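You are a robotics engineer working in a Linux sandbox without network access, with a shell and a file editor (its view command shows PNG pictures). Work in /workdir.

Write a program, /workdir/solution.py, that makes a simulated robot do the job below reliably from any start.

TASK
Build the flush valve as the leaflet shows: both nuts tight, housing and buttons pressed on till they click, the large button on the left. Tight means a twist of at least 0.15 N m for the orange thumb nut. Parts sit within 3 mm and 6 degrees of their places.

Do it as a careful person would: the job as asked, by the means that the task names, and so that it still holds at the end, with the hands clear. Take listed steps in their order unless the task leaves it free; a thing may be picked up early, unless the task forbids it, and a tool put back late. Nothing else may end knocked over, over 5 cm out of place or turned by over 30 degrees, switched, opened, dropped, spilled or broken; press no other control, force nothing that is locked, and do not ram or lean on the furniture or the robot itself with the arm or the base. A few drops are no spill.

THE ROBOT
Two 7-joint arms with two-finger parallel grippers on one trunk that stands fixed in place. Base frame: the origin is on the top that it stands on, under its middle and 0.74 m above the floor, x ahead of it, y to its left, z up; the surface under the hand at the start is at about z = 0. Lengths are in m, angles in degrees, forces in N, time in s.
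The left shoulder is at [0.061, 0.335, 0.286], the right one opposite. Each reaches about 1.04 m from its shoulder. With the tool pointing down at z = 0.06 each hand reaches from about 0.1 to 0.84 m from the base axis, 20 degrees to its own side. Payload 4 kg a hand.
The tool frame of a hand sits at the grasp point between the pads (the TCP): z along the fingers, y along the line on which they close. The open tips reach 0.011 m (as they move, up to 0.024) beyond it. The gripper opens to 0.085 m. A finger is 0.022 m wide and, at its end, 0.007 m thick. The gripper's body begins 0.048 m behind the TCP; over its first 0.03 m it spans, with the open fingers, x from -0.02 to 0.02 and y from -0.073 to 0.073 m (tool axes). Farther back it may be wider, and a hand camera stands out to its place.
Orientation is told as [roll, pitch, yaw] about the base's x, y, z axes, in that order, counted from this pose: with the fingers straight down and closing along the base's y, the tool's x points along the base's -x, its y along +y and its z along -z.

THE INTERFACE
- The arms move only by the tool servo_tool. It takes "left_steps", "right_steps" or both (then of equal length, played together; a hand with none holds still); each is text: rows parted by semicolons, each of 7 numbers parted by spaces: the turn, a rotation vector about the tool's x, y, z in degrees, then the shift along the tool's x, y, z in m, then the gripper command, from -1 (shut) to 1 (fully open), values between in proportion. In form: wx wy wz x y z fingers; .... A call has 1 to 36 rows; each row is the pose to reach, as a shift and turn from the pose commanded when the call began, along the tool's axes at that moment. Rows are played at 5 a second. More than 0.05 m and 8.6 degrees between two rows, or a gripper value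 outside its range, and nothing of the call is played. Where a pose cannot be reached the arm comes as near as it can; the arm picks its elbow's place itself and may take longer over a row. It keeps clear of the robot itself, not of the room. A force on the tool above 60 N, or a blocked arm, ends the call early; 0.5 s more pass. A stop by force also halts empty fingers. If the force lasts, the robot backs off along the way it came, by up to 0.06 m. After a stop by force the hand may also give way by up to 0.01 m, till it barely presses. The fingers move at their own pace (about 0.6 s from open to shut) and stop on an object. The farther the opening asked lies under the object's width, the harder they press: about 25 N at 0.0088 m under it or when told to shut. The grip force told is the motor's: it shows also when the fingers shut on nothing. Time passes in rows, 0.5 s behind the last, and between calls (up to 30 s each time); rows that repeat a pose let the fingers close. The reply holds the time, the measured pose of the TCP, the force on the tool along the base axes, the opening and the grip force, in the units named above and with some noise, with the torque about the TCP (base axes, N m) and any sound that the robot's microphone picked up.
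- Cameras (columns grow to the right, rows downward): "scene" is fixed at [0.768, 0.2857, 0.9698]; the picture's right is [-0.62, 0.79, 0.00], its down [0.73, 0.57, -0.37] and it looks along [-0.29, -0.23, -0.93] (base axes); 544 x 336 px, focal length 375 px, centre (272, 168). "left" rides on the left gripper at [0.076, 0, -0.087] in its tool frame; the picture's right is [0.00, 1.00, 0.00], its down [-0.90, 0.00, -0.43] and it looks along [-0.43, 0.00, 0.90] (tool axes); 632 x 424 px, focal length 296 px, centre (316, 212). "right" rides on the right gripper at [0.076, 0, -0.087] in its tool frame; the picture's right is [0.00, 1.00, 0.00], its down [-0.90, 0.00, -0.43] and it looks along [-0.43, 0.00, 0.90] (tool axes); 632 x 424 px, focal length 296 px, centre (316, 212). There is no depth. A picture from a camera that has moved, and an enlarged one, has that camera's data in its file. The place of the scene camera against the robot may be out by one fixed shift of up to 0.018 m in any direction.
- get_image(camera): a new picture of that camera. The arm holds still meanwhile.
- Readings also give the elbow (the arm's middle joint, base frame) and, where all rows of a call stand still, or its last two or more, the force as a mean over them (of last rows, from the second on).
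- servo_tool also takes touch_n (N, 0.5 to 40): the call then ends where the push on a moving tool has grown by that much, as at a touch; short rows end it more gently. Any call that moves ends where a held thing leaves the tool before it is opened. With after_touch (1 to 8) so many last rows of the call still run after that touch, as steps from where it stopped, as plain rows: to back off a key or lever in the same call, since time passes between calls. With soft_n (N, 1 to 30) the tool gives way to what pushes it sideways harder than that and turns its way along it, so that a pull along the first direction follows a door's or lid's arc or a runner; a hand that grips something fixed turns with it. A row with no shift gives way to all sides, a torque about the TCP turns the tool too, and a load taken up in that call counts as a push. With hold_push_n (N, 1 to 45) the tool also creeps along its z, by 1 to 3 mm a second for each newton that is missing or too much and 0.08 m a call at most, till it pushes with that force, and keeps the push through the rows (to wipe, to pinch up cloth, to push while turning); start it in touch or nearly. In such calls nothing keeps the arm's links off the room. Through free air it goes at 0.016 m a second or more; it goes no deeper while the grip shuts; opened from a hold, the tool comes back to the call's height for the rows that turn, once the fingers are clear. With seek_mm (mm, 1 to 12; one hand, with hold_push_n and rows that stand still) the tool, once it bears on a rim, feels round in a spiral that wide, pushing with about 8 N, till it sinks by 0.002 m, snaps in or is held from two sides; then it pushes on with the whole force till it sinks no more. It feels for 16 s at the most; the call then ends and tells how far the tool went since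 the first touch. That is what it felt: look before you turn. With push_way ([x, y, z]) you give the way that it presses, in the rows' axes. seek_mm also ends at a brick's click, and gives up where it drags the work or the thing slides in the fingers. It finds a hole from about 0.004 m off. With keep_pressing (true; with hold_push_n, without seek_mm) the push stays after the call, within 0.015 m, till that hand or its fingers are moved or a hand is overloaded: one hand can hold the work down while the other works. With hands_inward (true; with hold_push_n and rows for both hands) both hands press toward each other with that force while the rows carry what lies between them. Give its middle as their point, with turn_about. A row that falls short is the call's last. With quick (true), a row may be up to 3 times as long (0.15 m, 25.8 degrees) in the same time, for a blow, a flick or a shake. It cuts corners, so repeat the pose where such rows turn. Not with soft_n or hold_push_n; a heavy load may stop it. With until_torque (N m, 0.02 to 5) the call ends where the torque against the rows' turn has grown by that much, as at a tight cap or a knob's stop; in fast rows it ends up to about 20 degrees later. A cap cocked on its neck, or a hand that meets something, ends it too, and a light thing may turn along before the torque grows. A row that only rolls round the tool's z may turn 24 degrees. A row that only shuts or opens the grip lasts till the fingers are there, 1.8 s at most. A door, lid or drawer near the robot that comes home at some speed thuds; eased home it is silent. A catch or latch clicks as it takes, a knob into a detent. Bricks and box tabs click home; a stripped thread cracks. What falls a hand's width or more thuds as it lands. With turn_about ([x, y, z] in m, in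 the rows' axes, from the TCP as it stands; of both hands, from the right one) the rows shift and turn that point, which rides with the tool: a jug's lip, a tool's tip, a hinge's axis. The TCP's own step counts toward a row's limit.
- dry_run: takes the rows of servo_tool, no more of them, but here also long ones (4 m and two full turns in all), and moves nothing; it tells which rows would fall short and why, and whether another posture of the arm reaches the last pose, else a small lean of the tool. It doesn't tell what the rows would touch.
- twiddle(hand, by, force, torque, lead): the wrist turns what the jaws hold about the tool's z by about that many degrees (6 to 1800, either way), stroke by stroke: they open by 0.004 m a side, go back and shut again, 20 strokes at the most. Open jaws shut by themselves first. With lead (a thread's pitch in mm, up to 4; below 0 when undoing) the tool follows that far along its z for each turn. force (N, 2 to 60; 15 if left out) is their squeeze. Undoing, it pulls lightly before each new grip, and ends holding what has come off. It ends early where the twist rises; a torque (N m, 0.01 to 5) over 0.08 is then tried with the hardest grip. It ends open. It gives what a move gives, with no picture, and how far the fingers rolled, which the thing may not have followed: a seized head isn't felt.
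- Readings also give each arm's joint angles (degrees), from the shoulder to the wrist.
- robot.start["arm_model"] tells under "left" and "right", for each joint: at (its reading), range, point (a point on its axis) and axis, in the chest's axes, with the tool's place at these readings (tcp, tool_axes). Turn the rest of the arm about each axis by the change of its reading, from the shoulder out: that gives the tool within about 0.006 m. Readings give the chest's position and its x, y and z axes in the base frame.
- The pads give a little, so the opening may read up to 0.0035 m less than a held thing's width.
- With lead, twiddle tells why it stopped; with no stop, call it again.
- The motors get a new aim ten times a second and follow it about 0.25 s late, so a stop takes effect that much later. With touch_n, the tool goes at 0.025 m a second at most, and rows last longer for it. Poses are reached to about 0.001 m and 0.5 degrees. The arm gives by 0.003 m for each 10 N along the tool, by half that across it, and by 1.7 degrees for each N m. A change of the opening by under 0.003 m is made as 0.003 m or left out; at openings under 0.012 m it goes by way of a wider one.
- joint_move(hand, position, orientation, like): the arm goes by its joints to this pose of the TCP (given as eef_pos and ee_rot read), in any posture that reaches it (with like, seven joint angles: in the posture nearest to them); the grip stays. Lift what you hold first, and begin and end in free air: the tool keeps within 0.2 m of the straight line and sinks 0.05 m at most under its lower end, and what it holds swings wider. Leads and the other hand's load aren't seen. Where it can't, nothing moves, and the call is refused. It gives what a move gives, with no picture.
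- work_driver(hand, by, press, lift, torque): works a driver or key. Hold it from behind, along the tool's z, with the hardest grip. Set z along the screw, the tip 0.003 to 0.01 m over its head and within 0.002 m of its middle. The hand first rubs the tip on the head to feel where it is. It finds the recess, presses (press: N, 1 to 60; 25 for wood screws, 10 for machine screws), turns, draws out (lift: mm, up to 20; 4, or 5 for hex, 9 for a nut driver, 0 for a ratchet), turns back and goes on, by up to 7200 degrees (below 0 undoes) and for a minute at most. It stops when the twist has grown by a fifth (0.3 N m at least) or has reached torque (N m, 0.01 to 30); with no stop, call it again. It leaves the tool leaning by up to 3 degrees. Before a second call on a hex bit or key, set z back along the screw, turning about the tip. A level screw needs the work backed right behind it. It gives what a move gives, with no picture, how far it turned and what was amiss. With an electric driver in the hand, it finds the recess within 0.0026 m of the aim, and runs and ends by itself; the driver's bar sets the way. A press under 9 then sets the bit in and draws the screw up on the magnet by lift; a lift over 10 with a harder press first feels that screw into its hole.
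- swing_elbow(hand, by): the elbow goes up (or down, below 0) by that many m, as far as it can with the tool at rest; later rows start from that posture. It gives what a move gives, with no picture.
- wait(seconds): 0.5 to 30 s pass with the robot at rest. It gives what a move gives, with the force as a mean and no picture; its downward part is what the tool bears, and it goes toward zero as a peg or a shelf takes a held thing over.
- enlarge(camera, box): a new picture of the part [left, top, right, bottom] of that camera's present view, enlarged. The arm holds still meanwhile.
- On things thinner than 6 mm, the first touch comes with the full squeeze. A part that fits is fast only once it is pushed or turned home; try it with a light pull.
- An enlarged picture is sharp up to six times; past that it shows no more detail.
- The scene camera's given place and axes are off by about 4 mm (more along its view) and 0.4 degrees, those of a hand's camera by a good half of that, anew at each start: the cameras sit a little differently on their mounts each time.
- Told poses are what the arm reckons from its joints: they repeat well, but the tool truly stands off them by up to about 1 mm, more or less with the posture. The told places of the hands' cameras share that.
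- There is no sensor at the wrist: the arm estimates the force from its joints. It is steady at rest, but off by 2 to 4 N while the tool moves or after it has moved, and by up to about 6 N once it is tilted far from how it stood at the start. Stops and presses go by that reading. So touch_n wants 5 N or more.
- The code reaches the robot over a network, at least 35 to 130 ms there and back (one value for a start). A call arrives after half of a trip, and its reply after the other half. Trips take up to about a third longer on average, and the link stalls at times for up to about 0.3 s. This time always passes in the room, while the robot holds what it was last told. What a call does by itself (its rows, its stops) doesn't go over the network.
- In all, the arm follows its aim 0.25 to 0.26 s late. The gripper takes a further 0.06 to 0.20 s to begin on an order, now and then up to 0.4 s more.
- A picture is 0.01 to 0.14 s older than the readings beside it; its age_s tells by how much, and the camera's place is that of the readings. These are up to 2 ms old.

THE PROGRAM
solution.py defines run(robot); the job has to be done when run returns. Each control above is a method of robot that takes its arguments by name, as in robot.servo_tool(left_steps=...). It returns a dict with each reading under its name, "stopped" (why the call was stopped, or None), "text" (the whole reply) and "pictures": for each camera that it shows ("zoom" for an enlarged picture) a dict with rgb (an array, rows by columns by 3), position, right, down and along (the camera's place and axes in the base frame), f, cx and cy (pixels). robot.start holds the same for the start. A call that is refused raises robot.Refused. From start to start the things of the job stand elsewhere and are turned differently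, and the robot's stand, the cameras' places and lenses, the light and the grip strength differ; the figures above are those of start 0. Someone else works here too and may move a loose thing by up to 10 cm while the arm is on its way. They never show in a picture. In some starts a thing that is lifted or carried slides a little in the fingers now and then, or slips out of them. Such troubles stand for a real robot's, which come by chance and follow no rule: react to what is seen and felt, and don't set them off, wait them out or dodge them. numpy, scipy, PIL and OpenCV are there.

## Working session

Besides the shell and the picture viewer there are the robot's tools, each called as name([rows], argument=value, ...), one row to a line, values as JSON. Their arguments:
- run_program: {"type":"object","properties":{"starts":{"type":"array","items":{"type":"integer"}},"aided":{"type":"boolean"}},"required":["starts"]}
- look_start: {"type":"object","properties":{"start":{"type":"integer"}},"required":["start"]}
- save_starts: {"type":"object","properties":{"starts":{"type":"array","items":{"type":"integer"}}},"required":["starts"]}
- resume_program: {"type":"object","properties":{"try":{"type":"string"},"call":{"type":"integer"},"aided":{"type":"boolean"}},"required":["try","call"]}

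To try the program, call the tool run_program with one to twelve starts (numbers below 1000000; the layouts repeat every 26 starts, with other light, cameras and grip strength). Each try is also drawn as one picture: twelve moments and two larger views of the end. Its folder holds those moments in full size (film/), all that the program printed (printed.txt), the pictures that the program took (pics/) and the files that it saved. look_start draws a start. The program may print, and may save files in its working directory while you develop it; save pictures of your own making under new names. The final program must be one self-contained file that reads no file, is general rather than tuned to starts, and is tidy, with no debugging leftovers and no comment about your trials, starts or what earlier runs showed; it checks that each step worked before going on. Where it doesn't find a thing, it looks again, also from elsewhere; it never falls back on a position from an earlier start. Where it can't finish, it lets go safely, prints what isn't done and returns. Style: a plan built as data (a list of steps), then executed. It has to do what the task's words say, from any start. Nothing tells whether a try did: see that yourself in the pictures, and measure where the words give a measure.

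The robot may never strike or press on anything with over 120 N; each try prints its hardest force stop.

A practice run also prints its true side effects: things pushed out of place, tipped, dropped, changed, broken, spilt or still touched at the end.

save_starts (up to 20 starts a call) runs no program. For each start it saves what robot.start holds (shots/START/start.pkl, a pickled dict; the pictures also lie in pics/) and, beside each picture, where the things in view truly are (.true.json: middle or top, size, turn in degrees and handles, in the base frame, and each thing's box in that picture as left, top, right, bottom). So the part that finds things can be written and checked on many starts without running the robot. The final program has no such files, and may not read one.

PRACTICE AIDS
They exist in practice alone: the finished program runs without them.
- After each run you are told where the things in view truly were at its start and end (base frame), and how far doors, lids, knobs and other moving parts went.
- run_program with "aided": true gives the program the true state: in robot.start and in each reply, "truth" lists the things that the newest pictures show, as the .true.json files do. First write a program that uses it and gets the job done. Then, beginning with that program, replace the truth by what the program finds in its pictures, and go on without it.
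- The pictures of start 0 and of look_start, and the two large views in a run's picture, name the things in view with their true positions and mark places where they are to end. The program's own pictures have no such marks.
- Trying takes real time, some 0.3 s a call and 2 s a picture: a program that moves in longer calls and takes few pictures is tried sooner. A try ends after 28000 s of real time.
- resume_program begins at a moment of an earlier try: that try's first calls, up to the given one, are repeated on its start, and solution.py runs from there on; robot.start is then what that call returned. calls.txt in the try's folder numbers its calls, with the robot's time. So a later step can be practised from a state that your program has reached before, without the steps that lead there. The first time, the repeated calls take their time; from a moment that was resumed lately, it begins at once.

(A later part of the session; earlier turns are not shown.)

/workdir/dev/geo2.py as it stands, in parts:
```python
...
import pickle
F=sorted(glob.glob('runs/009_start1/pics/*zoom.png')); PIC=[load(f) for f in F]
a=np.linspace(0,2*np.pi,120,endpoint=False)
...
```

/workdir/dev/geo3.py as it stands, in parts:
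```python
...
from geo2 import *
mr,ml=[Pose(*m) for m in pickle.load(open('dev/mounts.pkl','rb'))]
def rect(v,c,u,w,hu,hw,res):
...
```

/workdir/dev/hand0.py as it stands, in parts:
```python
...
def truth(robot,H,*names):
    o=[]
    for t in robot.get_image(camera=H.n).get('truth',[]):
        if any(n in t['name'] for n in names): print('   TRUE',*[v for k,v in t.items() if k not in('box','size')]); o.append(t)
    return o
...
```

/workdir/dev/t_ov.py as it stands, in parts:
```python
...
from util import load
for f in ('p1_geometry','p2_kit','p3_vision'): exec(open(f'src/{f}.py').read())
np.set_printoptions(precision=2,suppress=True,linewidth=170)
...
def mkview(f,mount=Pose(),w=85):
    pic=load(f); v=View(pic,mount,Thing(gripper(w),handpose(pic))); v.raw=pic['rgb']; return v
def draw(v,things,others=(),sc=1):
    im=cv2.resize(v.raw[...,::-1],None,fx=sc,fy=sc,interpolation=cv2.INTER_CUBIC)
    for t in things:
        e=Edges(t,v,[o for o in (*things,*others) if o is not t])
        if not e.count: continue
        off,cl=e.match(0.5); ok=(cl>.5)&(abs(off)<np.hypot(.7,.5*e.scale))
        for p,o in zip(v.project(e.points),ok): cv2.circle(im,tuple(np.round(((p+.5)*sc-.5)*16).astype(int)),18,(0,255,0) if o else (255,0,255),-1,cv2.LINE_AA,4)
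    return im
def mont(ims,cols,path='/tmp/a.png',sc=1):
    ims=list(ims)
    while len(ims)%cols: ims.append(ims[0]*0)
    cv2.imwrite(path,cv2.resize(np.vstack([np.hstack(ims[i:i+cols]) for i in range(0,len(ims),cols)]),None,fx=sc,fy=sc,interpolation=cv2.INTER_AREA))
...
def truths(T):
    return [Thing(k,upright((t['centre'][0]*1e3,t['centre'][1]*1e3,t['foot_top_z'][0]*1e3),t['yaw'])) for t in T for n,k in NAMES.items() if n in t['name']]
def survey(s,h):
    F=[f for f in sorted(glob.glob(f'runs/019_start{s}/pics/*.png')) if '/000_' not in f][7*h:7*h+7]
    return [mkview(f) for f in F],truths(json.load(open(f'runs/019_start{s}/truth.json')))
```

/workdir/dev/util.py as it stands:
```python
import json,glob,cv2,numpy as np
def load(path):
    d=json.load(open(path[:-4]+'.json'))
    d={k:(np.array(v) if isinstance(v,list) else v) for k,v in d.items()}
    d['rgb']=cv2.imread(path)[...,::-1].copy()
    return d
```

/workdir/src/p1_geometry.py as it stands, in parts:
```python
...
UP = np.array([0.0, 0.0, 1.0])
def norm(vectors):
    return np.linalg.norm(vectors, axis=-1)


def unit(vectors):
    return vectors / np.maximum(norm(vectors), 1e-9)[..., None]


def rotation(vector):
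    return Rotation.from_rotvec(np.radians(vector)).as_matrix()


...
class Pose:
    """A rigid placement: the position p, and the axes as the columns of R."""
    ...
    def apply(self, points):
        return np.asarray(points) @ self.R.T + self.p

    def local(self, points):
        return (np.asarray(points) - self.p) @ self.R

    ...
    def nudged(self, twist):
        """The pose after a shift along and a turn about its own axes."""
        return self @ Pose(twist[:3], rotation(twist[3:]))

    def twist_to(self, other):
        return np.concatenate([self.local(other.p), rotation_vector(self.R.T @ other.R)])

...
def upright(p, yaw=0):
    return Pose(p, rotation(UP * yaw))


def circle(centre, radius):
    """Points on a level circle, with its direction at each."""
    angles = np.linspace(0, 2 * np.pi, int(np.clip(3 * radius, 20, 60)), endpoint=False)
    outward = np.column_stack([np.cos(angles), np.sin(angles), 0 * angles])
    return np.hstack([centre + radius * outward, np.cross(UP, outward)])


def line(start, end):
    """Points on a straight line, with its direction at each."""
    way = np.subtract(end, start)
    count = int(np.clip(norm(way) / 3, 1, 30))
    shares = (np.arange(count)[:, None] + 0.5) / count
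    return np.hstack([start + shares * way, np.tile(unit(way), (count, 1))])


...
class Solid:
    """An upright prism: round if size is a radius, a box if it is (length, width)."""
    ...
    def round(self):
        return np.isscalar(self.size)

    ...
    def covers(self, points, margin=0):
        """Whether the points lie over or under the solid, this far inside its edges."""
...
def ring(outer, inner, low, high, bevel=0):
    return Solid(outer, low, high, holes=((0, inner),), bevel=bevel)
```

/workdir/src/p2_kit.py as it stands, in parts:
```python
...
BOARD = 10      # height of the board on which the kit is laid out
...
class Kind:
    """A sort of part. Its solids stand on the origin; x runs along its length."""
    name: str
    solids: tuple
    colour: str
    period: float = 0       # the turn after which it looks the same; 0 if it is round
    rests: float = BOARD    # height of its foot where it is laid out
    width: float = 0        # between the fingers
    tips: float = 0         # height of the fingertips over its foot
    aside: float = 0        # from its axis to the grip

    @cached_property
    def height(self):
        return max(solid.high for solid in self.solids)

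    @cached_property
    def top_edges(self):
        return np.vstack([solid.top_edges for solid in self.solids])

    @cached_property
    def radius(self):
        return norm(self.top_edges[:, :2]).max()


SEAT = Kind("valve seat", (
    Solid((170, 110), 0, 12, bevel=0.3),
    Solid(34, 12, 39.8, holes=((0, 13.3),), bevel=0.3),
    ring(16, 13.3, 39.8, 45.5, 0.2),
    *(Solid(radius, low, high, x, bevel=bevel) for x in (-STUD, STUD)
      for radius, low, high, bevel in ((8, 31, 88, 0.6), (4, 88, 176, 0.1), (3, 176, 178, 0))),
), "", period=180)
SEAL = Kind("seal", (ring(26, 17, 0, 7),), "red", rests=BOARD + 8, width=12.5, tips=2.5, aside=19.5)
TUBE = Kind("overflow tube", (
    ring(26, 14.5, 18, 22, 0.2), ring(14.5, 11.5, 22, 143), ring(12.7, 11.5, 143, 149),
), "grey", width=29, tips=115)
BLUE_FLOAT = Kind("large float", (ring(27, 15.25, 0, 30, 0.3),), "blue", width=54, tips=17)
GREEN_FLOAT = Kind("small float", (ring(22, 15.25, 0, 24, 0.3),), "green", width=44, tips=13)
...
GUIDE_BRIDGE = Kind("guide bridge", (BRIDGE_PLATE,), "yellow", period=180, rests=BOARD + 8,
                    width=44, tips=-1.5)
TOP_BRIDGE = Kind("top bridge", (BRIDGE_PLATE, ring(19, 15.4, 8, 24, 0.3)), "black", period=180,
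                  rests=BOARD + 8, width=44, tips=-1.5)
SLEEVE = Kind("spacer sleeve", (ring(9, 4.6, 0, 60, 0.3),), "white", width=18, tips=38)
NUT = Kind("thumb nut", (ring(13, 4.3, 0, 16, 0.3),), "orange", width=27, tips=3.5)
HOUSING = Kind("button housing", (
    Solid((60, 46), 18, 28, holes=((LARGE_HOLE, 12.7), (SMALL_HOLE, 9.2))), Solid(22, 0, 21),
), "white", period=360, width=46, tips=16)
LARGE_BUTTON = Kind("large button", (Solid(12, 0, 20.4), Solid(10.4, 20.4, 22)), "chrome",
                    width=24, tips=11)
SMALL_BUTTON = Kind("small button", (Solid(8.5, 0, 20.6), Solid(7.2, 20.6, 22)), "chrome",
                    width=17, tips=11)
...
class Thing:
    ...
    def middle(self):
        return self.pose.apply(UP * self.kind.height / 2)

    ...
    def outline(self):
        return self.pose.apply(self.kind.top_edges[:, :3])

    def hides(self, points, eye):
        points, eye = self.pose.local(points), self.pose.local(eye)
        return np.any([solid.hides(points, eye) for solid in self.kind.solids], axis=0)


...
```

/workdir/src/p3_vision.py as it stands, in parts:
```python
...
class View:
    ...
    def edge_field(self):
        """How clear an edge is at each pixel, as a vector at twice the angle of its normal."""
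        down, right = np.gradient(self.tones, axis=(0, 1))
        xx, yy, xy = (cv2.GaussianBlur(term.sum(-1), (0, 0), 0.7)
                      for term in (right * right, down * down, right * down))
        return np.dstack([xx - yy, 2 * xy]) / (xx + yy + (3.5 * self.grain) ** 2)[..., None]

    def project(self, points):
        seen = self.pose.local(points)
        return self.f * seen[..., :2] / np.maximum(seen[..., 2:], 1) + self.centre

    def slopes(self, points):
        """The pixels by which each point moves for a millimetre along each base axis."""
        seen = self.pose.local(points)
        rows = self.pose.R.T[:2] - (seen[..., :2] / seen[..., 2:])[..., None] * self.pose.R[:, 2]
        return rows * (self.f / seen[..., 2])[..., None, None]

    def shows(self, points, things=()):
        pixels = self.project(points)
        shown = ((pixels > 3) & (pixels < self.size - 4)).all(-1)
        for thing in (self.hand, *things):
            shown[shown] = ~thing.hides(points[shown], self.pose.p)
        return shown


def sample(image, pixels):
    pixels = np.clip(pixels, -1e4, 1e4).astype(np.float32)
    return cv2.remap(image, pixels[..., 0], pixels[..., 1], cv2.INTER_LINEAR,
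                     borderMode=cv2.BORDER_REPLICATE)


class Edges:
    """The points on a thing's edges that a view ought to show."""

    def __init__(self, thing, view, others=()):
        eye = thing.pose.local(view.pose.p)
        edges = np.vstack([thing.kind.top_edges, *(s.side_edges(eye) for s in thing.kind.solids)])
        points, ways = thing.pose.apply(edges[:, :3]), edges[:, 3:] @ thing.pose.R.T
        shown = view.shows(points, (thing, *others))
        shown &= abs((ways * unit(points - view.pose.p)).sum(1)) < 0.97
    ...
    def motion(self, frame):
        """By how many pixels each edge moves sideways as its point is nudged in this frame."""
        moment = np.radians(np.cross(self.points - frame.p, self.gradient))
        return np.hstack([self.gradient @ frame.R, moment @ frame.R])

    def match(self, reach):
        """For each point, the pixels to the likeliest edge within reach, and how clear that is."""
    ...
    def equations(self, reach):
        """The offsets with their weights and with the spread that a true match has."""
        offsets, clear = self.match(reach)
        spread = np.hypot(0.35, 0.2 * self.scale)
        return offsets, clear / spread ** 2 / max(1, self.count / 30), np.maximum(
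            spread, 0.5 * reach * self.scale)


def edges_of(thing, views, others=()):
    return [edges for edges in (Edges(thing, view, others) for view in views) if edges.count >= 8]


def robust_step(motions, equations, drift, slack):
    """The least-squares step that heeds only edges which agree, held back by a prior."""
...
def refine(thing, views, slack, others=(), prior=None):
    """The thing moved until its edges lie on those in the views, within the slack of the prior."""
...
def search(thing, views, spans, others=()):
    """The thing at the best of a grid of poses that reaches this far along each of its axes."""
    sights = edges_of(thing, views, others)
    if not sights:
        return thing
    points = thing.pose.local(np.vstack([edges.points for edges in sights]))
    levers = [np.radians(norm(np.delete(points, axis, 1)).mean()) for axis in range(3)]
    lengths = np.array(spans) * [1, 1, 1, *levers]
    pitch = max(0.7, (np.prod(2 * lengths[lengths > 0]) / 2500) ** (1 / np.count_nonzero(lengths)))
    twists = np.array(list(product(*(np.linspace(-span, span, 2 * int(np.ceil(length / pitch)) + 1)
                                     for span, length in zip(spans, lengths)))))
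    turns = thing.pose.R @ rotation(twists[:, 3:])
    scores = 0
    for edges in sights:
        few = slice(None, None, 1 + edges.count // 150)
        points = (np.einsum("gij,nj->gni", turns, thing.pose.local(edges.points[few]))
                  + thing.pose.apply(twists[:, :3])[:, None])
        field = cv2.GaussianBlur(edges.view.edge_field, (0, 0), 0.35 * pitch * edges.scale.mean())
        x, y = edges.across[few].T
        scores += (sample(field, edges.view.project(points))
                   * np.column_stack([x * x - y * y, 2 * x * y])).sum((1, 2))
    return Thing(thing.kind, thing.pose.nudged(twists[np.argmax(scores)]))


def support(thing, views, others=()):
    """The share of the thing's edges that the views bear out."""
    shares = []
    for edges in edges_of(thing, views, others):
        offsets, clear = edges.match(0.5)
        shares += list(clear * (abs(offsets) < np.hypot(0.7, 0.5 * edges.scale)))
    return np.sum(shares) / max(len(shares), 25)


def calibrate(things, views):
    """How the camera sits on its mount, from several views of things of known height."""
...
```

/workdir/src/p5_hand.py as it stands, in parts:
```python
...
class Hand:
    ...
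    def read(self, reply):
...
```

View /tmp/a.png

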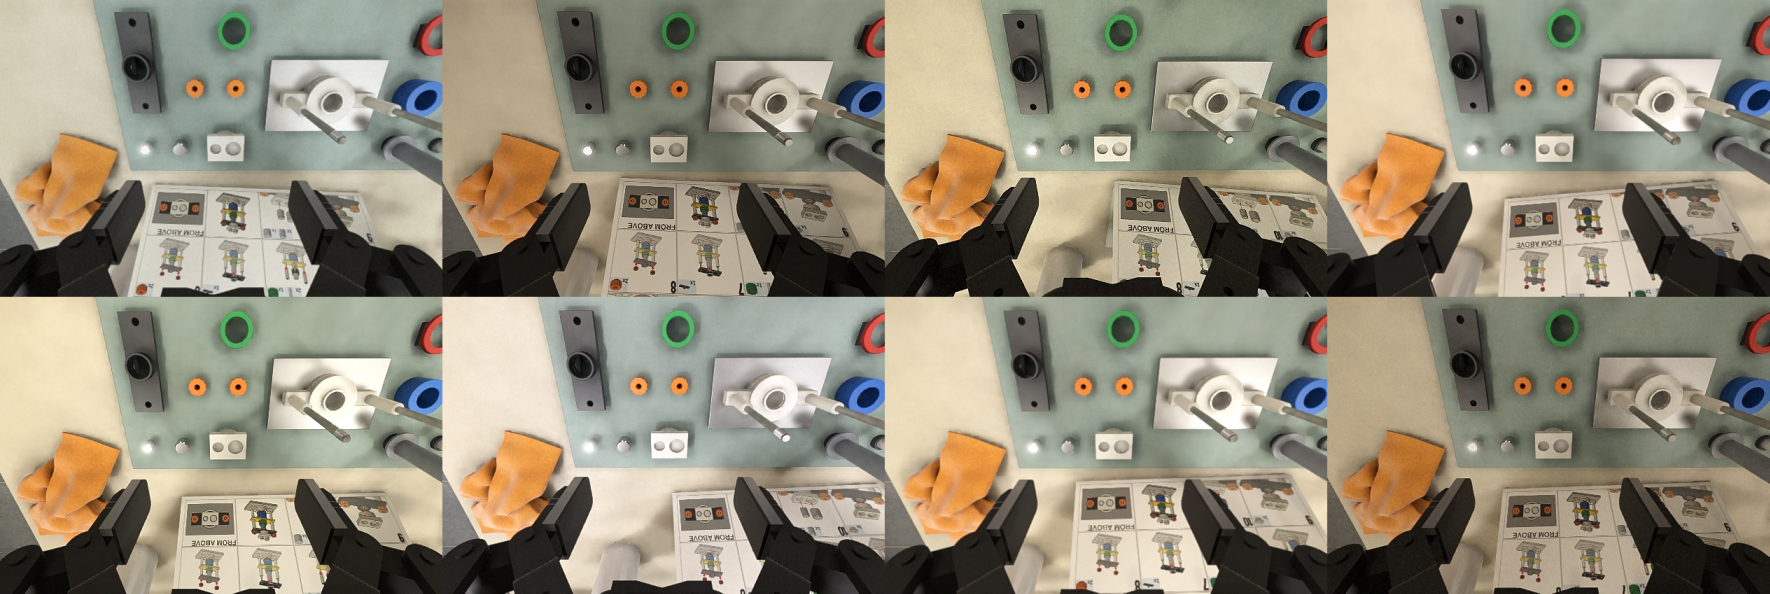

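```bash
cd /workdir; cat > dev/t_dims.py <<'EOF'
exec(open('dev/t_ov.py').read())
from scipy.ndimage import maximum_filter
M=pickle.load(open('dev/m19.pkl','rb')); D=[]
for s in (40,41,42,44,45,46):
  for h in (0,1):
    V,T=survey(s,h); p,R,P=M[s,h]
    for t,q in zip(T,P): t.pose=Pose(*q)
    for v in V:
        v.pose=v.told@Pose(p,R); v.g=[np.ascontiguousarray(g).astype(np.float16) for g in np.gradient(v.tones,axis=(1,0))]; del v.rgb,v.tones,v.raw
    D.append((V,T))
def scan(kind,gen,A,B,ids=range(7),n=3):
    E=np.zeros((len(A),len(B)))
    G=np.array([[gen(a,b) for b in B] for a in A])
    for V,T in D:
      for t in T:
        if t.kind is not kind: continue
        for i in ids:
            v=V[i]; mid=t.pose.apply(G[len(A)//2,len(B)//2,:,:3])
            lift=mid+unit(v.pose.p-mid)*4
            ok=v.shows(lift,T)
            if ok.sum()<5: continue
            P=t.pose.apply(G[:,:,ok,:3]).reshape(-1,ok.sum(),3); al=unit(np.einsum('nij,nj->ni',v.slopes(mid[ok]),G[0,0,ok,3:]@t.pose.R.T))
            px=v.project(P); g=norm(sample(v.g[0].astype(np.float32),px)*al[:,1:]-sample(v.g[1].astype(np.float32),px)*al[:,:1])
            E+=(g/(g+8)).sum(1).reshape(E.shape)
    pk=sorted(np.argwhere(E==maximum_filter(E,5)),key=lambda k:-E[tuple(k)])[:n]
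    return [(round(A[i],1).item(),round(B[j],1).item(),round(E[i,j]/E.max(),2).item()) for i,j in pk]
def rg(c,d,s=.1): return np.arange(c-d,c+d+1e-6,s)
def circ(x=0): 
    a=np.linspace(0,6.283,40,endpoint=False); o=np.column_stack([np.cos(a),np.sin(a),0*a])
    return lambda r,z: np.hstack([o*r+(x,0,z),np.cross(UP,o)])
def longs(L): return lambda w,z: np.vstack([line((-L,k*w,z),(L,k*w,z)) for k in(1,-1)])
def shorts(W): return lambda l,z: np.vstack([line((k*l,-W,z),(k*l,W,z)) for k in(1,-1)])
print('plate w',scan(SEAT,longs(80),rg(55,2),rg(10,11,.25)),'l',scan(SEAT,shorts(50),rg(85,2),rg(10,11,.25)))
for n,x,r,z in (('body',0,34,39.8),('lip',0,15,45),('post',55,7.5,88),('stud',55,3,178)): print(n,scan(SEAT,circ(x),rg(r,2.5),rg(z,3,.2),(1,2,3)))
print('hous w',scan(HOUSING,longs(28),rg(23,1.5),rg(24,8,.2)),'l',scan(HOUSING,shorts(20),rg(30,1.5),rg(24,8,.2)))
for k,x,r,z in ((HOUSING,-12.8,12.7,28),(HOUSING,16,9.2,28),(TUBE,0,26,22),(TUBE,0,13,147),(TOP_BRIDGE,0,17,24),(SEAL,0,26,7),(SEAL,0,17,7),(NUT,0,13,16),(NUT,0,4.5,16),(BLUE_FLOAT,0,27,30),(BLUE_FLOAT,0,15.5,30),(GREEN_FLOAT,0,22,24),(GREEN_FLOAT,0,15.5,24),(SLEEVE,0,9,60),(SLEEVE,0,4.6,60),(LARGE_BUTTON,0,11,22),(SMALL_BUTTON,0,8,22)): print(k.name,scan(k,circ(x),rg(r,2.5),rg(z,3,.2),n=2))
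for k in (GUIDE_BRIDGE,TOP_BRIDGE): print(k.name,scan(k,longs(60),rg(22,1.5),rg(6,7,.2),n=2),scan(k,shorts(20),rg(68,1.5),rg(6,7,.2),n=2))
EOF
time python3 dev/t_dims.py
```

```text
plate w [(54.4, 12.2, 1.0)] l [(84.5, 12.8, 1.0), (85.9, 6.2, 0.65), (84.0, 3.0, 0.35)]
body [(33.9, 38.4, 1.0), (36.5, 38.6, 0.32), (36.5, 40.4, 0.32)]
lip [(13.5, 45.6, 1.0), (16.1, 44.6, 0.78), (17.5, 48.0, 0.33)]
post [(7.0, 89.2, 1.0), (7.2, 90.0, 1.0), (5.0, 91.0, 0.92)]
stud [(3.7, 178.8, 1.0), (3.4, 180.0, 0.99), (0.6, 175.0, 0.54)]
hous w [(23.2, 28.2, 1.0), (21.5, 16.0, 0.81)] l [(29.8, 27.4, 1.0), (29.9, 17.4, 0.96), (29.6, 22.2, 0.54)]
button housing [(12.6, 28.2, 1.0), (11.0, 25.0, 0.74)]
button housing [(9.1, 28.2, 1.0), (7.3, 25.0, 0.75)]
overflow tube [(25.3, 20.4, 1.0)]
overflow tube [(11.1, 149.0, 1.0), (15.2, 144.0, 0.69)]
top bridge [(15.7, 24.0, 1.0), (15.8, 21.8, 0.98)]
seal [(25.8, 6.6, 1.0), (26.6, 4.2, 0.97)]
seal [(17.1, 6.8, 1.0)]
thumb nut [(12.8, 15.6, 1.0)]
thumb nut [(3.8, 16.0, 1.0)]
large float [(26.8, 29.4, 1.0)]
large float [(15.3, 29.4, 1.0)]
small float [(21.7, 23.4, 1.0)]
small float [(15.4, 23.4, 1.0)]
spacer sleeve [(8.8, 60.0, 1.0), (6.5, 63.0, 0.86)]
spacer sleeve [(4.0, 60.8, 1.0), (7.1, 57.0, 0.7)]
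large button [(10.6, 21.4, 1.0)]
small button [(7.8, 20.6, 1.0), (7.3, 22.6, 1.0)]
guide bridge [(22.2, 7.6, 1.0)] [(68.3, 7.6, 1.0)]
top bridge [(22.0, 8.2, 1.0), (23.0, 4.2, 0.94)] [(68.6, 6.2, 1.0)]
real	0m37.748s
user	0m37.649s
sys	0m0.643s
```

```bash
cd /workdir; python3 - <<'EOF'
import re
s=open('src/p2_kit.py').read()
s=s.replace('''    Solid((170, 110), 0, 12, bevel=0.3),
    Solid(34, 12, 39.8, holes=((0, 13.3),), bevel=0.3),
    ring(16, 13.3, 39.8, 45.5, 0.2),''','''    Solid((170, 110), 0, 13, bevel=0.5),
    Solid(34.2, 13, 39, bevel=0.3),
    ring(16.2, 13.3, 39, 45.3, 0.2),''').replace('(8, 31, 88, 0.6)','(7.2, 31, 88, 0.3)')
s=s.replace('ring(26, 14.5, 18, 22, 0.2)','ring(25.8, 14.5, 17, 21, 0.3)').replace('ring(14.5, 11.5, 22, 143)','ring(14.5, 11.5, 21, 143)')
open('src/p2_kit.py','w').write(s)
EOF
cat > /tmp/x.py <<'EOF'
src=open('dev/t_dims.py').read()
a=src.index('M=pickle'); b=src.index('def scan')
exec(src[:a])
F=sorted(glob.glob('runs/009_start1/pics/*zoom.png')); M=[Pose(p*1000,R) for p,R in pickle.load(open('dev/mounts.pkl','rb'))]
D=[]
for h,ids in ((0,range(24)),(1,range(24,39))):
    T=truths(json.load(open('runs/019_start40/truth.json')))
    V=[mkview(F[i],M[h]) for i in ids]; T=[t for t in T if (t.pose.p[1]<-30)==(h==0)]
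    m=calibrate(T,V); print(Pose().twist_to(M[h]),Pose().twist_to(m))
    for v in V: v.g=[np.ascontiguousarray(g).astype(np.float16) for g in np.gradient(v.tones,axis=(1,0))]; del v.rgb,v.tones
    D.append((V,T))
exec(src[b:].replace('for i in ids:','for i in range(len(V)):').replace('if ok.sum()<5','if ok.sum()<15'))
print('post',scan(SEAT,circ(-55),rg(7,2),rg(88,3,.2)),scan(SEAT,circ(-55),rg(3,2),rg(178,3,.2)))
EOF
time python3 /tmp/x.py
```

```text
[-1.83 -2.17  2.05 -0.    0.06 -0.  ] [-1.55 -2.21  0.07  0.03 -0.04  0.13]
[ 0.58 -0.69  4.98 -0.12 -0.01 -0.19] [ 0.63  0.46  1.92  0.25 -0.03  0.1 ]
plate w [(54.2, 13.0, 1.0), (54.2, 19.5, 0.61), (57.0, 2.8, 0.5)] l [(84.4, 12.5, 1.0), (86.0, 9.0, 0.53), (86.9, 7.0, 0.49)]
body [(33.9, 38.4, 1.0), (33.3, 39.6, 0.93), (36.5, 36.8, 0.34)]
lip [(13.5, 44.6, 1.0), (14.7, 42.0, 0.73), (12.7, 42.0, 0.71)]
post [(5.0, 90.0, 1.0), (7.2, 87.4, 0.93), (5.7, 91.0, 0.93)]
stud [(3.1, 176.2, 1.0), (3.8, 175.0, 0.8), (3.8, 177.8, 0.74)]
hous w [(22.8, 27.6, 1.0), (23.3, 21.6, 0.95), (22.1, 18.4, 0.95)] l [(28.5, 16.0, nan), (28.5, 16.2, nan), (28.5, 16.4, nan)]
button housing [(12.8, 28.0, 1.0), (10.2, 25.0, 0.35)]
button housing [(9.3, 28.0, 1.0), (7.8, 25.0, 0.48)]
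overflow tube [(25.5, 20.8, 1.0), (26.1, 19.0, 0.61)]
overflow tube [(11.6, 148.8, 1.0), (12.7, 148.8, 0.63)]
top bridge [(15.8, 22.6, 1.0), (18.3, 23.8, 0.77)]
seal [(25.7, 6.4, 1.0)]
seal [(17.1, 6.4, 1.0), (16.3, 4.0, 0.81)]
thumb nut [(13.0, 15.6, 1.0)]
thumb nut [(4.2, 15.6, 1.0), (2.0, 13.0, 0.45)]
large float [(26.8, 29.4, 1.0)]
large float [(15.4, 29.4, 1.0)]
small float [(22.0, 23.2, 1.0), (21.4, 24.2, 0.95)]
small float [(15.4, 23.0, 1.0), (15.9, 24.2, 0.94)]
spacer sleeve [(9.0, 59.2, 1.0), (8.4, 60.2, 0.79)]
spacer sleeve [(4.6, 59.2, 1.0), (5.1, 60.4, 0.74)]
large button [(10.5, 21.8, 1.0), (12.0, 20.2, 0.75)]
small button [(7.0, 21.8, 1.0), (8.5, 20.2, 0.9)]
guide bridge [(21.9, 7.8, 1.0), (23.1, 4.8, 0.79)] [(68.0, 7.2, 1.0), (69.5, -0.8, 0.42)]
top bridge [(21.9, 7.8, 1.0), (23.1, 4.4, 0.76)] [(68.4, 6.8, 1.0), (67.1, 12.8, 0.57)]
post [(5.3, 91.0, 1.0), (7.4, 88.6, 0.92), (6.8, 87.4, 0.89)] [(3.7, 177.2, 1.0), (3.0, 176.8, 0.99), (4.2, 177.8, 0.95)]<string>:16: RuntimeWarning: invalid value encountered in scalar divide

real	0m15.197s
user	0m16.756s
sys	0m0.241s
```

```bash
cd /workdir; sed -i 's/Solid((170, 110), 0, 13, bevel=0.5)/Solid((170, 110), 0, 13.2, bevel=0.6)/; s/Solid(34.2, 13, 39,/Solid(34.2, 13.2, 39,/; s/Solid(10.4, 20.4, 22)/Solid(10.5, 20.4, 22)/; s/Solid(8.5, 0, 20.6), Solid(7.2, 20.6, 22)/Solid(8.5, 0, 20.4), Solid(7, 20.4, 22)/' src/p2_kit.py
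cat > /tmp/x.py <<'EOF'
exec(open('dev/t_ov.py').read())
M=pickle.load(open('dev/m19.pkl','rb')); C={}
g=np.mgrid[-70:70:1.5,-70:70:1.5].reshape(2,-1).T
for s in range(40,48):
  for h in (0,1):
    V,T=survey(s,h); p,R,P=M[s,h]
    for t,q in zip(T,P): t.pose=Pose(*q)
    for v in V:
        v.pose=v.told@Pose(p,R)
        for t in T:
            so=t.kind.solids[1 if t.kind is SEAT else -1 if 'button' in t.kind.name and t.kind is not HOUSING else 0]
            P=t.pose.apply(np.column_stack([g,0*g[:,0]+so.high])[so.covers(g,1.5)]); P=P[v.shows(P,T)]
            if len(P)<12: continue
            c=np.median(sample(v.rgb,v.project(P)[None])[0],0)
            B=t.pose.apply(circle((0,0,10-t.pose.p[2]),t.kind.radius+12)[:,:3]); B=B[v.shows(B,T)]
            if len(B)<10: continue
            b=np.median(sample(v.rgb,v.project(B)[None])[0],0)
            hsv=cv2.cvtColor(np.float32([[c,b]]),cv2.COLOR_RGB2HSV)[0]
            C.setdefault(t.kind.name,[]).append([(hsv[0,0]+30)%360-30,hsv[0,1],hsv[0,2],c.mean()/b.mean(),(c[1]-c[0])/c.max(),(c[2]-c[0])/c.max()])
            if t.kind is NUT: C.setdefault('board',[]).append([*hsv[1],1,(b[1]-b[0])/b.max(),(b[2]-b[0])/b.max()])
for k,v in C.items(): print(f'{k:15}',len(v),*np.percentile(v,[1,50,99],axis=0).T)
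EOF
python3 /tmp/x.py
```

```text
seal            72 [2.83 4.66 6.21] [0.61 0.68 0.72] [147.14 188.27 235.39] [0.73 0.77 0.8 ] [-0.66 -0.63 -0.57] [-0.72 -0.68 -0.61]
overflow tube   83 [ 20.14  51.62 271.5 ] [0.01 0.05 0.12] [ 83.3  120.9  157.75] [0.87 0.93 1.07] [-0.06 -0.01  0.03] [-0.12 -0.05  0.04]
large float     71 [214.91 217.53 220.07] [0.45 0.59 0.7 ] [143.18 188.36 239.63] [0.9  1.04 1.25] [0.15 0.21 0.28] [0.45 0.59 0.7 ]
small float     71 [118.55 127.21 134.78] [0.34 0.46 0.54] [125.42 159.55 193.73] [0.78 0.89 1.06] [0.34 0.46 0.54] [-0.01  0.06  0.13]
guide bridge    40 [47.8  51.26 59.96] [0.45 0.68 0.78] [192.76 230.68 254.71] [1.06 1.16 1.23] [-0.14 -0.09 -0.  ] [-0.78 -0.68 -0.45]
top bridge      38 [-25.03  33.01 210.72] [0.01 0.09 0.15] [ 56.21  79.24 112.24] [0.43 0.48 0.62] [-0.07 -0.04  0.01] [-0.15 -0.09  0.01]
spacer sleeve   74 [30.39 51.08 78.2 ] [0.01 0.08 0.15] [182.87 228.03 251.82] [1.3  1.65 1.81] [-0.06 -0.01  0.02] [-0.15 -0.08 -0.01]
thumb nut       112 [23.57 26.38 29.94] [0.6  0.72 0.81] [176.49 225.86 253.9 ] [0.96 1.04 1.12] [-0.46 -0.4  -0.3 ] [-0.81 -0.72 -0.6 ]
board           112 [ 69.32  90.93 147.91] [0.05 0.11 0.15] [104.88 144.53 172.01] [1. 1. 1.] [0.02 0.06 0.09] [-0.12 -0.06  0.04]
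button housing  86 [20.71 40.79 58.66] [0.03 0.12 0.18] [162.1  216.52 253.67] [1.47 1.66 1.94] [-0.08 -0.04 -0.  ] [-0.18 -0.12 -0.03]
large button    41 [  2.56  38.39 213.3 ] [0.   0.14 0.3 ] [ 67.27 118.17 249.77] [0.49 0.91 1.53] [-0.12 -0.05  0.  ] [-0.3  -0.14  0.01]
small button    38 [  2.19  40.73 215.21] [0.   0.09 0.26] [ 70.71 105.43 254.8 ] [0.51 0.61 1.82] [-0.1  -0.02  0.05] [-0.26 -0.09  0.01]
valve seat      112 [26.28 42.84 55.82] [0.04 0.12 0.19] [148.03 203.41 253.69] [1.31 1.46 1.62] [-0.08 -0.04 -0.  ] [-0.19 -0.12 -0.04]
```

```bash
cd /workdir/src; python3 - <<'EOF'
s=open('p3_vision.py').read()
a=s.index('    @cached_property\n    def edge_field'); b=s.index('    def project')
s=s[:a]+'''    @cached_property
    def field(self):
        return edge_field(self.tones, self.grain)

    @cached_property
    def open_view(self):
        """For every fourth pixel, 1 where the hand leaves the view free."""
        pixels = np.mgrid[:self.size[1]:4, :self.size[0]:4][::-1].transpose(1, 2, 0)
        rays = np.dstack([(pixels - self.centre) / self.f, np.ones(pixels.shape[:2])])
        hidden = self.hand.hides(self.pose.apply(200 * rays.reshape(-1, 3)), self.pose.p)
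        return cv2.erode(np.float32(~hidden).reshape(rays.shape[:2]), np.ones((5, 5)), borderValue=0)

'''+s[b:]
s=s.replace('''class Edges:''','''def edge_field(tones, grain):
    """How clear an edge is at each pixel, as a vector at twice the angle of its normal."""
    down, right = np.gradient(tones, axis=(0, 1))
    xx, yy, xy = (cv2.GaussianBlur(term.sum(-1), (0, 0), 0.7)
                  for term in (right * right, down * down, right * down))
    return np.dstack([xx - yy, 2 * xy]) / (xx + yy + (4 * grain) ** 2)[..., None]


def doubled(ways):
    """Directions in the form that edge_field gives them."""
    x, y = ways.T[:2]
    return np.column_stack([x * x - y * y, 2 * x * y])


class Edges:''')
s=s.replace('''edges.view.edge_field, (0, 0), 0.35 * pitch * edges.scale.mean())
        x, y = edges.across[few].T
        scores += (sample(field, edges.view.project(points))
                   * np.column_stack([x * x - y * y, 2 * x * y])).sum((1, 2))''','''edges.view.field, (0, 0), 0.35 * pitch * edges.scale.mean())
        scores += (sample(field, edges.view.project(points)) * doubled(edges.across[few])).sum((1, 2))''')
s=s.replace('''        offsets, clear = edges.match(0.5)
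        shares += list(clear * (abs(offsets) < np.hypot(0.7, 0.5 * edges.scale)))
''','''        offsets, _ = edges.match(0.5)
        pixels = edges.view.project(edges.points) + offsets[:, None] * edges.across
        clear = (sample(edges.view.field, pixels[None])[0] * doubled(edges.across)).sum(1)
        shares += list(np.maximum(clear, 0) * (abs(offsets) < np.hypot(0.8, 0.5 * edges.scale)))
''')
open('p3_vision.py','w').write(s)
EOF
cat > p4_find.py <<'EOF'
# ---------------------------------------------------------------- finding the parts

HUES = {"red": (-15, 15), "orange": (15, 39), "yellow": (39, 72), "green": (98, 165),
        "blue": (190, 245)}
BRIGHTNESS = {"black": (0, 0.8), "grey": (0.5, 1.4), "white": (1.1, 9), "chrome": (0, 9)}
CELL = 1.5
TABLE = np.mgrid[250:700:CELL, -520:520:CELL].transpose(1, 2, 0)


def colour_at(points, views, things):
    seen = [sample(view.rgb, view.project(points)[None])[0][view.shows(points, things)]
            for view in views]
    return np.median(np.vstack(seen), axis=0) if sum(map(len, seen)) >= 5 else None


def has_colour(thing, views, others=()):
    """Whether the thing's surface shows the colour of its kind."""
    solid, things = thing.kind.solids[0], (thing, *others)
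    skin = np.vstack([solid.outline(solid.high, 2.5), solid.outline((solid.low + solid.high) / 2)])
    colour = colour_at(thing.pose.apply(skin[:, :3]), views, things)
    if colour is None:
        return False
    hue, saturation, _ = cv2.cvtColor(np.float32([[colour]]), cv2.COLOR_RGB2HSV)[0, 0]
    if thing.kind.colour in HUES:
        low, high = HUES[thing.kind.colour]
        return saturation > 0.24 and (hue - low) % 360 < high - low
    around = circle((*thing.middle[:2], BOARD), thing.kind.radius + 12)[:, :3]
    board = colour_at(around, views, things) if thing.pose.p[2] < BOARD + 15 else None
    low, high = BRIGHTNESS[thing.kind.colour]
    return saturation < 0.4 and (board is None or low < colour.mean() / board.mean() < high)


def plan_of_edges(views, height):
    """The edges that the views agree on at this height over the table, seen from above."""
    points = np.dstack([TABLE, np.full(TABLE.shape[:2], height)])
    total, weight = 0, 0.3
    for view in views:
        pixels = view.project(points)
        free = sample(view.open_view, pixels / 4)[..., None]
        total += free * edge_field(sample(view.tones, pixels), 1.5 * view.grain)
        weight += free
    return cv2.GaussianBlur(total / weight, (0, 0), 0.6)


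def guesses(kind, views, count):
    """The upright poses on the board at which the tops of this kind's solids match best."""
    solids = sorted(kind.solids, key=lambda solid: -len(solid.top_edges))[:2]
    plans = [plan_of_edges(views, kind.rests + solid.high) for solid in solids]
    yaws = np.arange(0, kind.period or 1, 200 / kind.radius)
    half = int(kind.radius / CELL) + 2
    best, best_yaw = np.full(TABLE.shape[:2], -np.inf), np.zeros(TABLE.shape[:2])
    for yaw in yaws:
        score = 0
        for solid, plan in zip(solids, plans):
            points, ways = (solid.top_edges.reshape(-1, 2, 3) @ rotation(UP * yaw).T).swapaxes(0, 1)
            stencil = np.zeros((2 * half + 1, 2 * half + 1, 2), np.float32)
            np.add.at(stencil, tuple(np.rint(points[:, :2].T / CELL + half).astype(int)),
                      doubled(ways * (1, -1, 0)))
            score += sum(cv2.filter2D(plan[..., k], -1, stencil[..., k]) for k in (0, 1))
        best_yaw[score > best] = yaw
        best = np.maximum(best, score)
    peaks = np.argwhere(best >= cv2.dilate(best, np.ones((13, 13))))
    peaks = peaks[np.argsort(-best[tuple(peaks.T)])[:count]]
    return [Thing(kind, upright((*TABLE[i, j], kind.rests), best_yaw[i, j])) for i, j in peaks]


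def on_board(thing, views, others=(), span=3):
    """The thing fitted to the views, given that it stands upright near where it is thought to."""
    turn = min(span * 1.5, 15) if thing.kind.period else 0
    thing = search(thing, views, (span, span, 0, 0, 0, turn), others)
    return refine(thing, views, (5, 5, 0, 0, 0, turn), others)


def overlaps(thing, other):
    for first, second in ((thing, other), (other, thing)):
        inside = np.vstack([first.middle, (first.outline + 0.2 * first.middle) / 1.2])
        outer = second.kind.solids[0]
        if Solid(outer.size, 0, 0).covers(second.pose.local(inside)).any():
            return True
    return False


def find(kind, views, others=(), count=1):
    """The best matches of this kind that stand apart from the other things, with their support."""
    found = []
    for thing in guesses(kind, views, 30):
        taken = [*others, *(match for _, match in found)]
        if not any(overlaps(thing, other) for other in taken) and has_colour(thing, views, others):
            thing = on_board(thing, views, others)
            found.append((support(thing, views, others), thing))
        if len(found) > count + 1:
            break
    return sorted(found, key=lambda match: -match[0])


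EOF
cd ..; sed -i "s/('p1_geometry','p2_kit','p3_vision')/('p1_geometry','p2_kit','p3_vision','p4_find')/" dev/t_ov.py
sed -i 's/^), "", period=180)/), "chrome", period=180)/' src/p2_kit.py
cat > /tmp/x.py <<'EOF'
exec(open('dev/t_ov.py').read())
M=pickle.load(open('dev/m19.pkl','rb'))
for s in map(int,sys.argv[1:]):
  VV=[]
  for h in (0,1):
    V,T=survey(s,h); seat=[t for t in T if t.kind is SEAT][0]; t0=time.time()
    f=find(SEAT,V[:1]); t=Thing(SEAT,f[0][1].pose); o=[(round(a,2).item(),int(norm(b.pose.p-seat.pose.p))) for a,b in f]
    m=calibrate([t],V[:4]); print(s,h,o,t.pose.p-seat.pose.p,Pose(*M[s,h][:2]).twist_to(m),round(time.time()-t0))
    VV+=[V[0],*V[4:]]
  got=[t]; t0=time.time(); out=''
  for k,n in ((GUIDE_BRIDGE,1),(TOP_BRIDGE,1),(BLUE_FLOAT,1),(GREEN_FLOAT,1),(SEAL,1),(TUBE,1),(HOUSING,1),(NUT,2),(SLEEVE,2),(LARGE_BUTTON,1),(SMALL_BUTTON,1)):
    f=find(k,VV,got,n); got+=[b for a,b in f[:n]]
    out+=k.name[:9]+':'+','.join(f'{a:.2f}/{min(norm(b.pose.p-x.pose.p) for x in T if x.kind is k):.0f}' for a,b in f[:n+1])+(f' y{f[0][1].pose.yaw:.0f}' if k.period else '')+'  '
  print(out,round(time.time()-t0))
EOF
python3 /tmp/x.py 40 42 & python3 /tmp/x.py 43 47; wait
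```

```text
43 0 [(0.51, 1), (0.17, 276), (0.11, 137)] [-0.22  0.58  0.  ] [-0.25  1.19  1.2   0.26  0.03 -0.01] 10
43 1 [(0.47, 4), (0.17, 267), (0.09, 255)] [-1.57 -0.05  0.  ] [ 0.88 -0.19  1.34  0.06 -0.12 -0.09] 11
guide bri:0.37/2 y-0  top bridg:0.38/2,0.15/739 y0  large flo:0.45/3  small flo:0.36/3  seal:0.51/2  overflow :0.34/3,0.12/296  button ho:0.39/2 y90  thumb nut:0.35/0,0.31/0,0.16/291  spacer sl:0.33/3,0.27/3  large but:0.37/0,0.19/59  small but:0.32/1,0.21/375   29
47 0 [(0.54, 1), (0.17, 301), (0.16, 276)] [ 0.13 -0.19  0.  ] [-0.84  0.94  1.32  0.23  0.07  0.08] 8
47 1 [(0.6, 1), (0.19, 266), (0.11, 254)] [-0.14 -0.06  0.  ] [-0.36  1.27  1.08  0.26  0.07 -0.13] 8
guide bri:0.72/0 y-0  top bridg:0.44/2,0.19/430 y0  large flo:0.79/0  small flo:0.51/1  seal:0.74/1  overflow :0.53/1,0.14/289  button ho:0.51/1 y91  thumb nut:0.40/1,0.37/0,0.20/272  spacer sl:0.64/1,0.61/0,0.09/23  large but:0.39/1,0.21/317  small but:0.38/1,0.11/593   22
40 0 [(0.57, 3), (0.17, 299), (0.14, 277)] [0.86 0.09 0.  ] [-0.21 -0.05  1.51  0.08  0.03  0.02] 9
40 1 [(0.54, 5), (0.21, 255), (0.1, 256)] [-2.5  -2.85 -0.  ] [ 1.83  4.02  2.26  0.31  0.19 -0.13] 9
guide bri:0.29/2 y-0  top bridg:0.39/3,0.15/753 y-0  large flo:0.27/2  small flo:0.37/3  seal:0.30/6  overflow :0.35/5,0.10/359  button ho:0.34/3 y90  thumb nut:0.30/4,0.23/2,0.15/288  spacer sl:0.35/2,0.12/297  large but:0.29/516,0.25/124  small but:0.24/4,0.23/122   30
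42 0 [(0.59, 1), (0.16, 270), (0.14, 264)] [-0.05  0.01 -0.  ] [ 0.25  1.75  0.97  0.29 -0.05  0.02] 8
42 1 [(0.59, 2), (0.18, 583), (0.11, 262)] [-0.09 -0.23  0.  ] [-0.08  1.61  1.24  0.31 -0.01  0.04] 8
guide bri:0.73/0 y0  top bridg:0.60/0,0.19/326 y0  large flo:0.64/1  small flo:0.60/1,0.22/624  seal:0.67/0  overflow :0.42/1,0.12/289  button ho:0.50/2 y90  thumb nut:0.55/1,0.45/0,0.20/382  spacer sl:0.57/1,0.55/1,0.11/235  large but:0.41/1,0.20/427  small but:0.45/1,0.23/482   26
```

```bash
cd /workdir; cat > /tmp/x.py <<'EOF'
exec(open('dev/t_ov.py').read())
M=pickle.load(open('dev/m19.pkl','rb')); ims=[]
V,T=survey(44,0); p,R,P=M[44,0]
for t,q in zip(T,P): t.pose=Pose(*q)
for v in V: v.pose=v.told@Pose(p,R)
seat=[t for t in T if t.kind is SEAT]
mont([draw(V[1],seat,sc=3)[:1272,500:1400],draw(V[2],seat,sc=3)[:1272,800:1700]],2,sc=.9)
EOF
python3 /tmp/x.py
```

```text
(no output)
```

View /tmp/a.png

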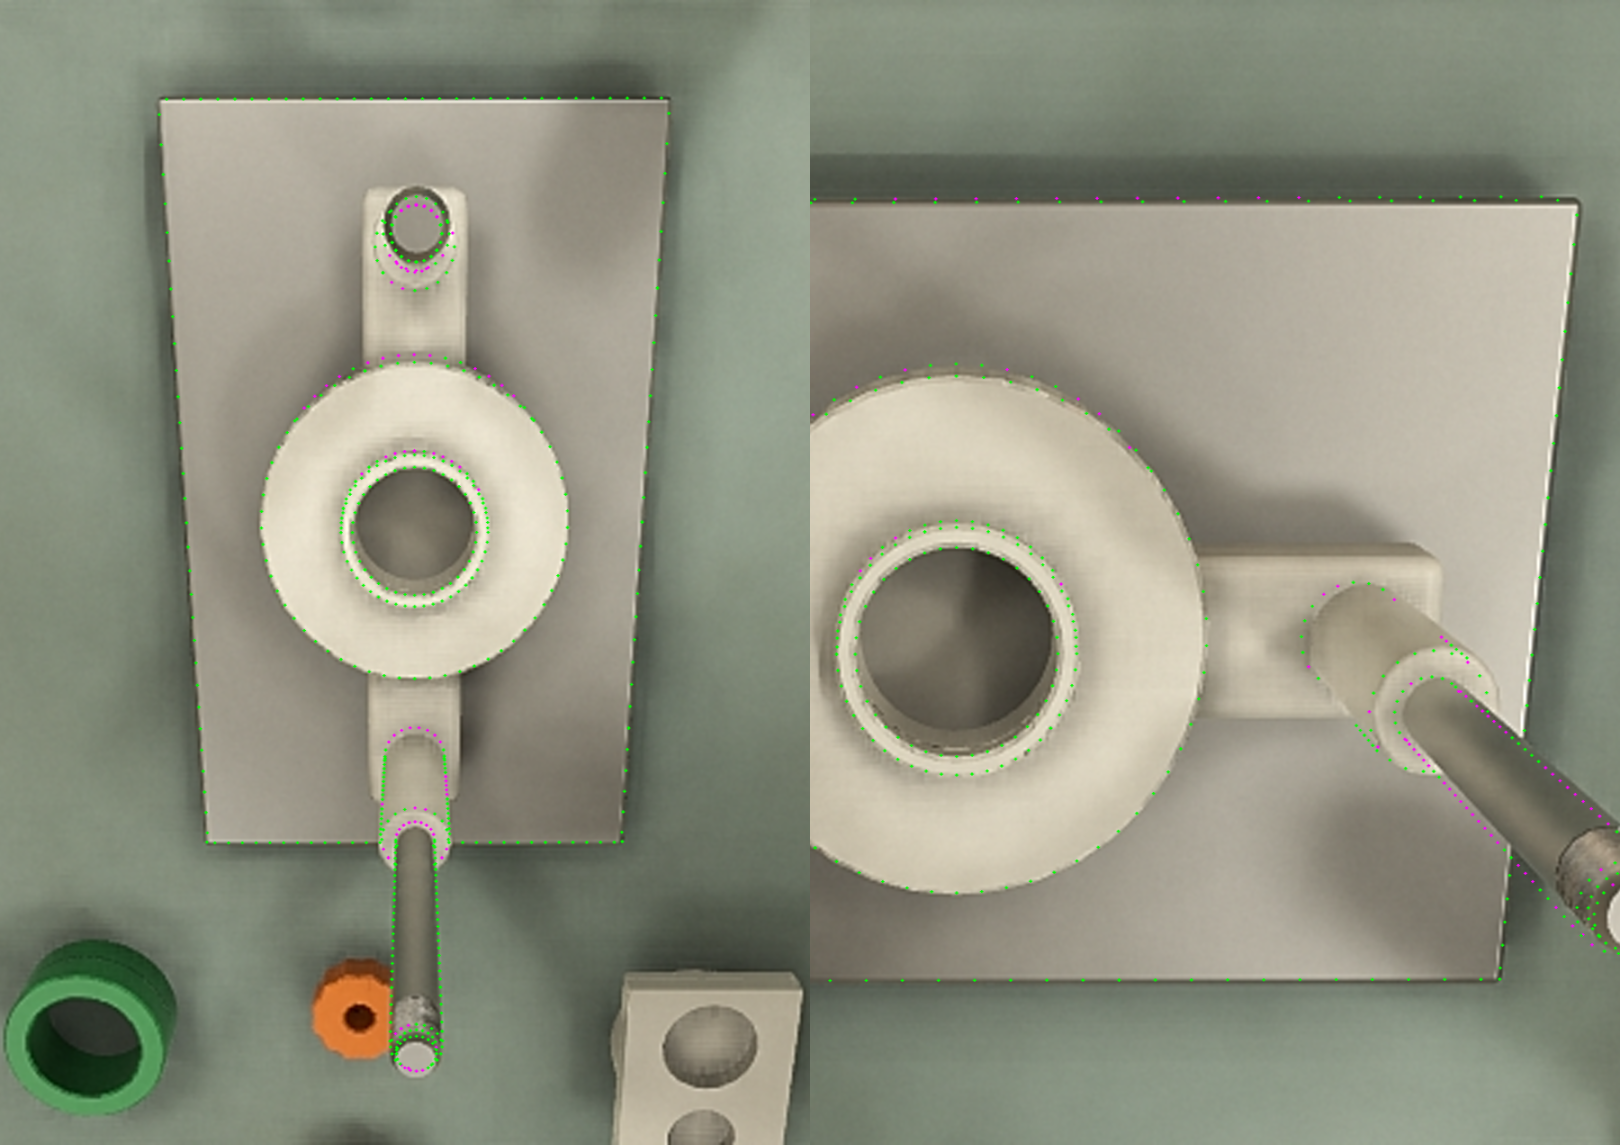

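```bash
cd /workdir; cat runs/019_start44/pics/$(ls runs/019_start44/pics | grep json | grep -v true | sed -n 4p); echo; cat runs/019_start44/pics/$(ls runs/019_start44/pics | grep json | grep -v true| sed -n 5p); echo; cat > /tmp/x.py <<'EOF'
exec(open('dev/t_ov.py').read())
M=pickle.load(open('dev/m19.pkl','rb'))
for s in (41,44,45):
  for h in (0,1):
    V,T=survey(s,h); p,R,P=M[s,h]; out=[]
    for v in V: v.pose=v.told@Pose(p,R); v.k=0; v.f0=v.f
    for v in V:
        for reach in (1.2,.9,.6,.45,.35,.35):
            S=[e for t in T for e in edges_of(t,[v],[o for o in T if o is not t])]
            mo=[]
            for e in S:
                q=(v.project(e.points)-v.centre); r2=(q**2).sum(1)/v.f**2; rad=(q*e.across).sum(1)
                mo.append(np.column_stack([-e.motion(v.pose),rad*.01,rad*r2*.01]))
            st=robust_step(mo,[e.equations(reach) for e in S],np.zeros(8),np.array([9,9,9,2,2,2,0,0.]))
            st2=robust_step(mo,[e.equations(reach) for e in S],np.zeros(8),np.array([9,9,9,2,2,2,3,3.]))
            v.pose=v.pose.nudged(st[:6])
        out.append([*(v.told@Pose(p,R)).twist_to(v.pose),*st2[6:]])
    out=np.array(out); print(s,h); print(out) if s==44 else print(out.mean(0),out.std(0))
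EOF
python3 /tmp/x.py
```

```text
{"position": [0.5598, 0.1295, 0.4364], "right": [-0.0029, -1.0, -0.0023], "down": [-0.902, 0.0017, 0.4317], "along": [-0.4317, 0.0034, -0.902], "f": 296.3, "cx": 316.0, "cy": 212.0, "age_s": 0.041}
{"position": [0.4601, -0.0852, 0.3764], "right": [-1.0, -0.002, 0.0012], "down": [-0.0012, 0.9023, 0.4311], "along": [-0.0019, 0.4311, -0.9023], "f": 530.2, "cx": 318.7, "cy": 354.2, "age_s": 0.018}
41 0
[ 0.1   0.56  0.46  0.04 -0.    0.05 -0.18 -0.1 ] [0.76 1.06 0.37 0.17 0.09 0.07 0.6  0.54]
41 1
[ 0.03 -0.18  0.49 -0.01  0.05  0.03  0.14  0.43] [0.63 1.2  0.26 0.21 0.1  0.03 0.93 0.58]
44 0
[[-0.    0.14 -0.03  0.05 -0.02  0.07  0.78 -0.11]
 [-0.43 -0.14 -0.17  0.    0.02  0.04 -0.02 -0.06]
 [ 0.04  1.96  0.34  0.36 -0.03  0.01 -0.24  0.08]
 [-0.27  0.16 -0.53 -0.01  0.09  0.21 -0.26  0.7 ]
 [ 0.03  1.29  0.3   0.35 -0.02  0.07  0.14 -0.24]
 [ 1.62  0.1  -1.07  0.03 -0.32 -0.09  0.22 -0.12]
 [-0.44  1.31 -0.18  0.2   0.15  0.06 -1.2  -0.76]]
44 1
[[ 0.17  0.39  0.48  0.05 -0.02 -0.01  0.15 -0.24]
 [ 0.08  0.51  0.84  0.09  0.05 -0.04 -0.42  0.07]
 [ 0.45  1.14  1.2   0.19 -0.12 -0.06 -0.39 -0.36]
 [-0.14 -0.96 -0.21 -0.09  0.01  0.08 -0.67 -0.01]
 [-0.33 -0.23  0.31 -0.04 -0.03 -0.01  0.45  0.23]
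 [-0.81  0.14  0.26 -0.01  0.08  0.03  0.67 -0.1 ]
 [-0.27 -0.08  0.21 -0.08  0.02  0.02 -0.35  0.16]]
45 0
[ 0.32  0.78  0.02  0.14  0.01 -0.1  -0.12  0.08] [0.42 0.73 0.4  0.16 0.08 0.07 0.46 0.71]
45 1
[-0.32  0.31  0.43  0.11  0.03 -0.11 -0.01  0.15] [0.49 0.6  0.41 0.1  0.07 0.09 0.51 0.59]
```

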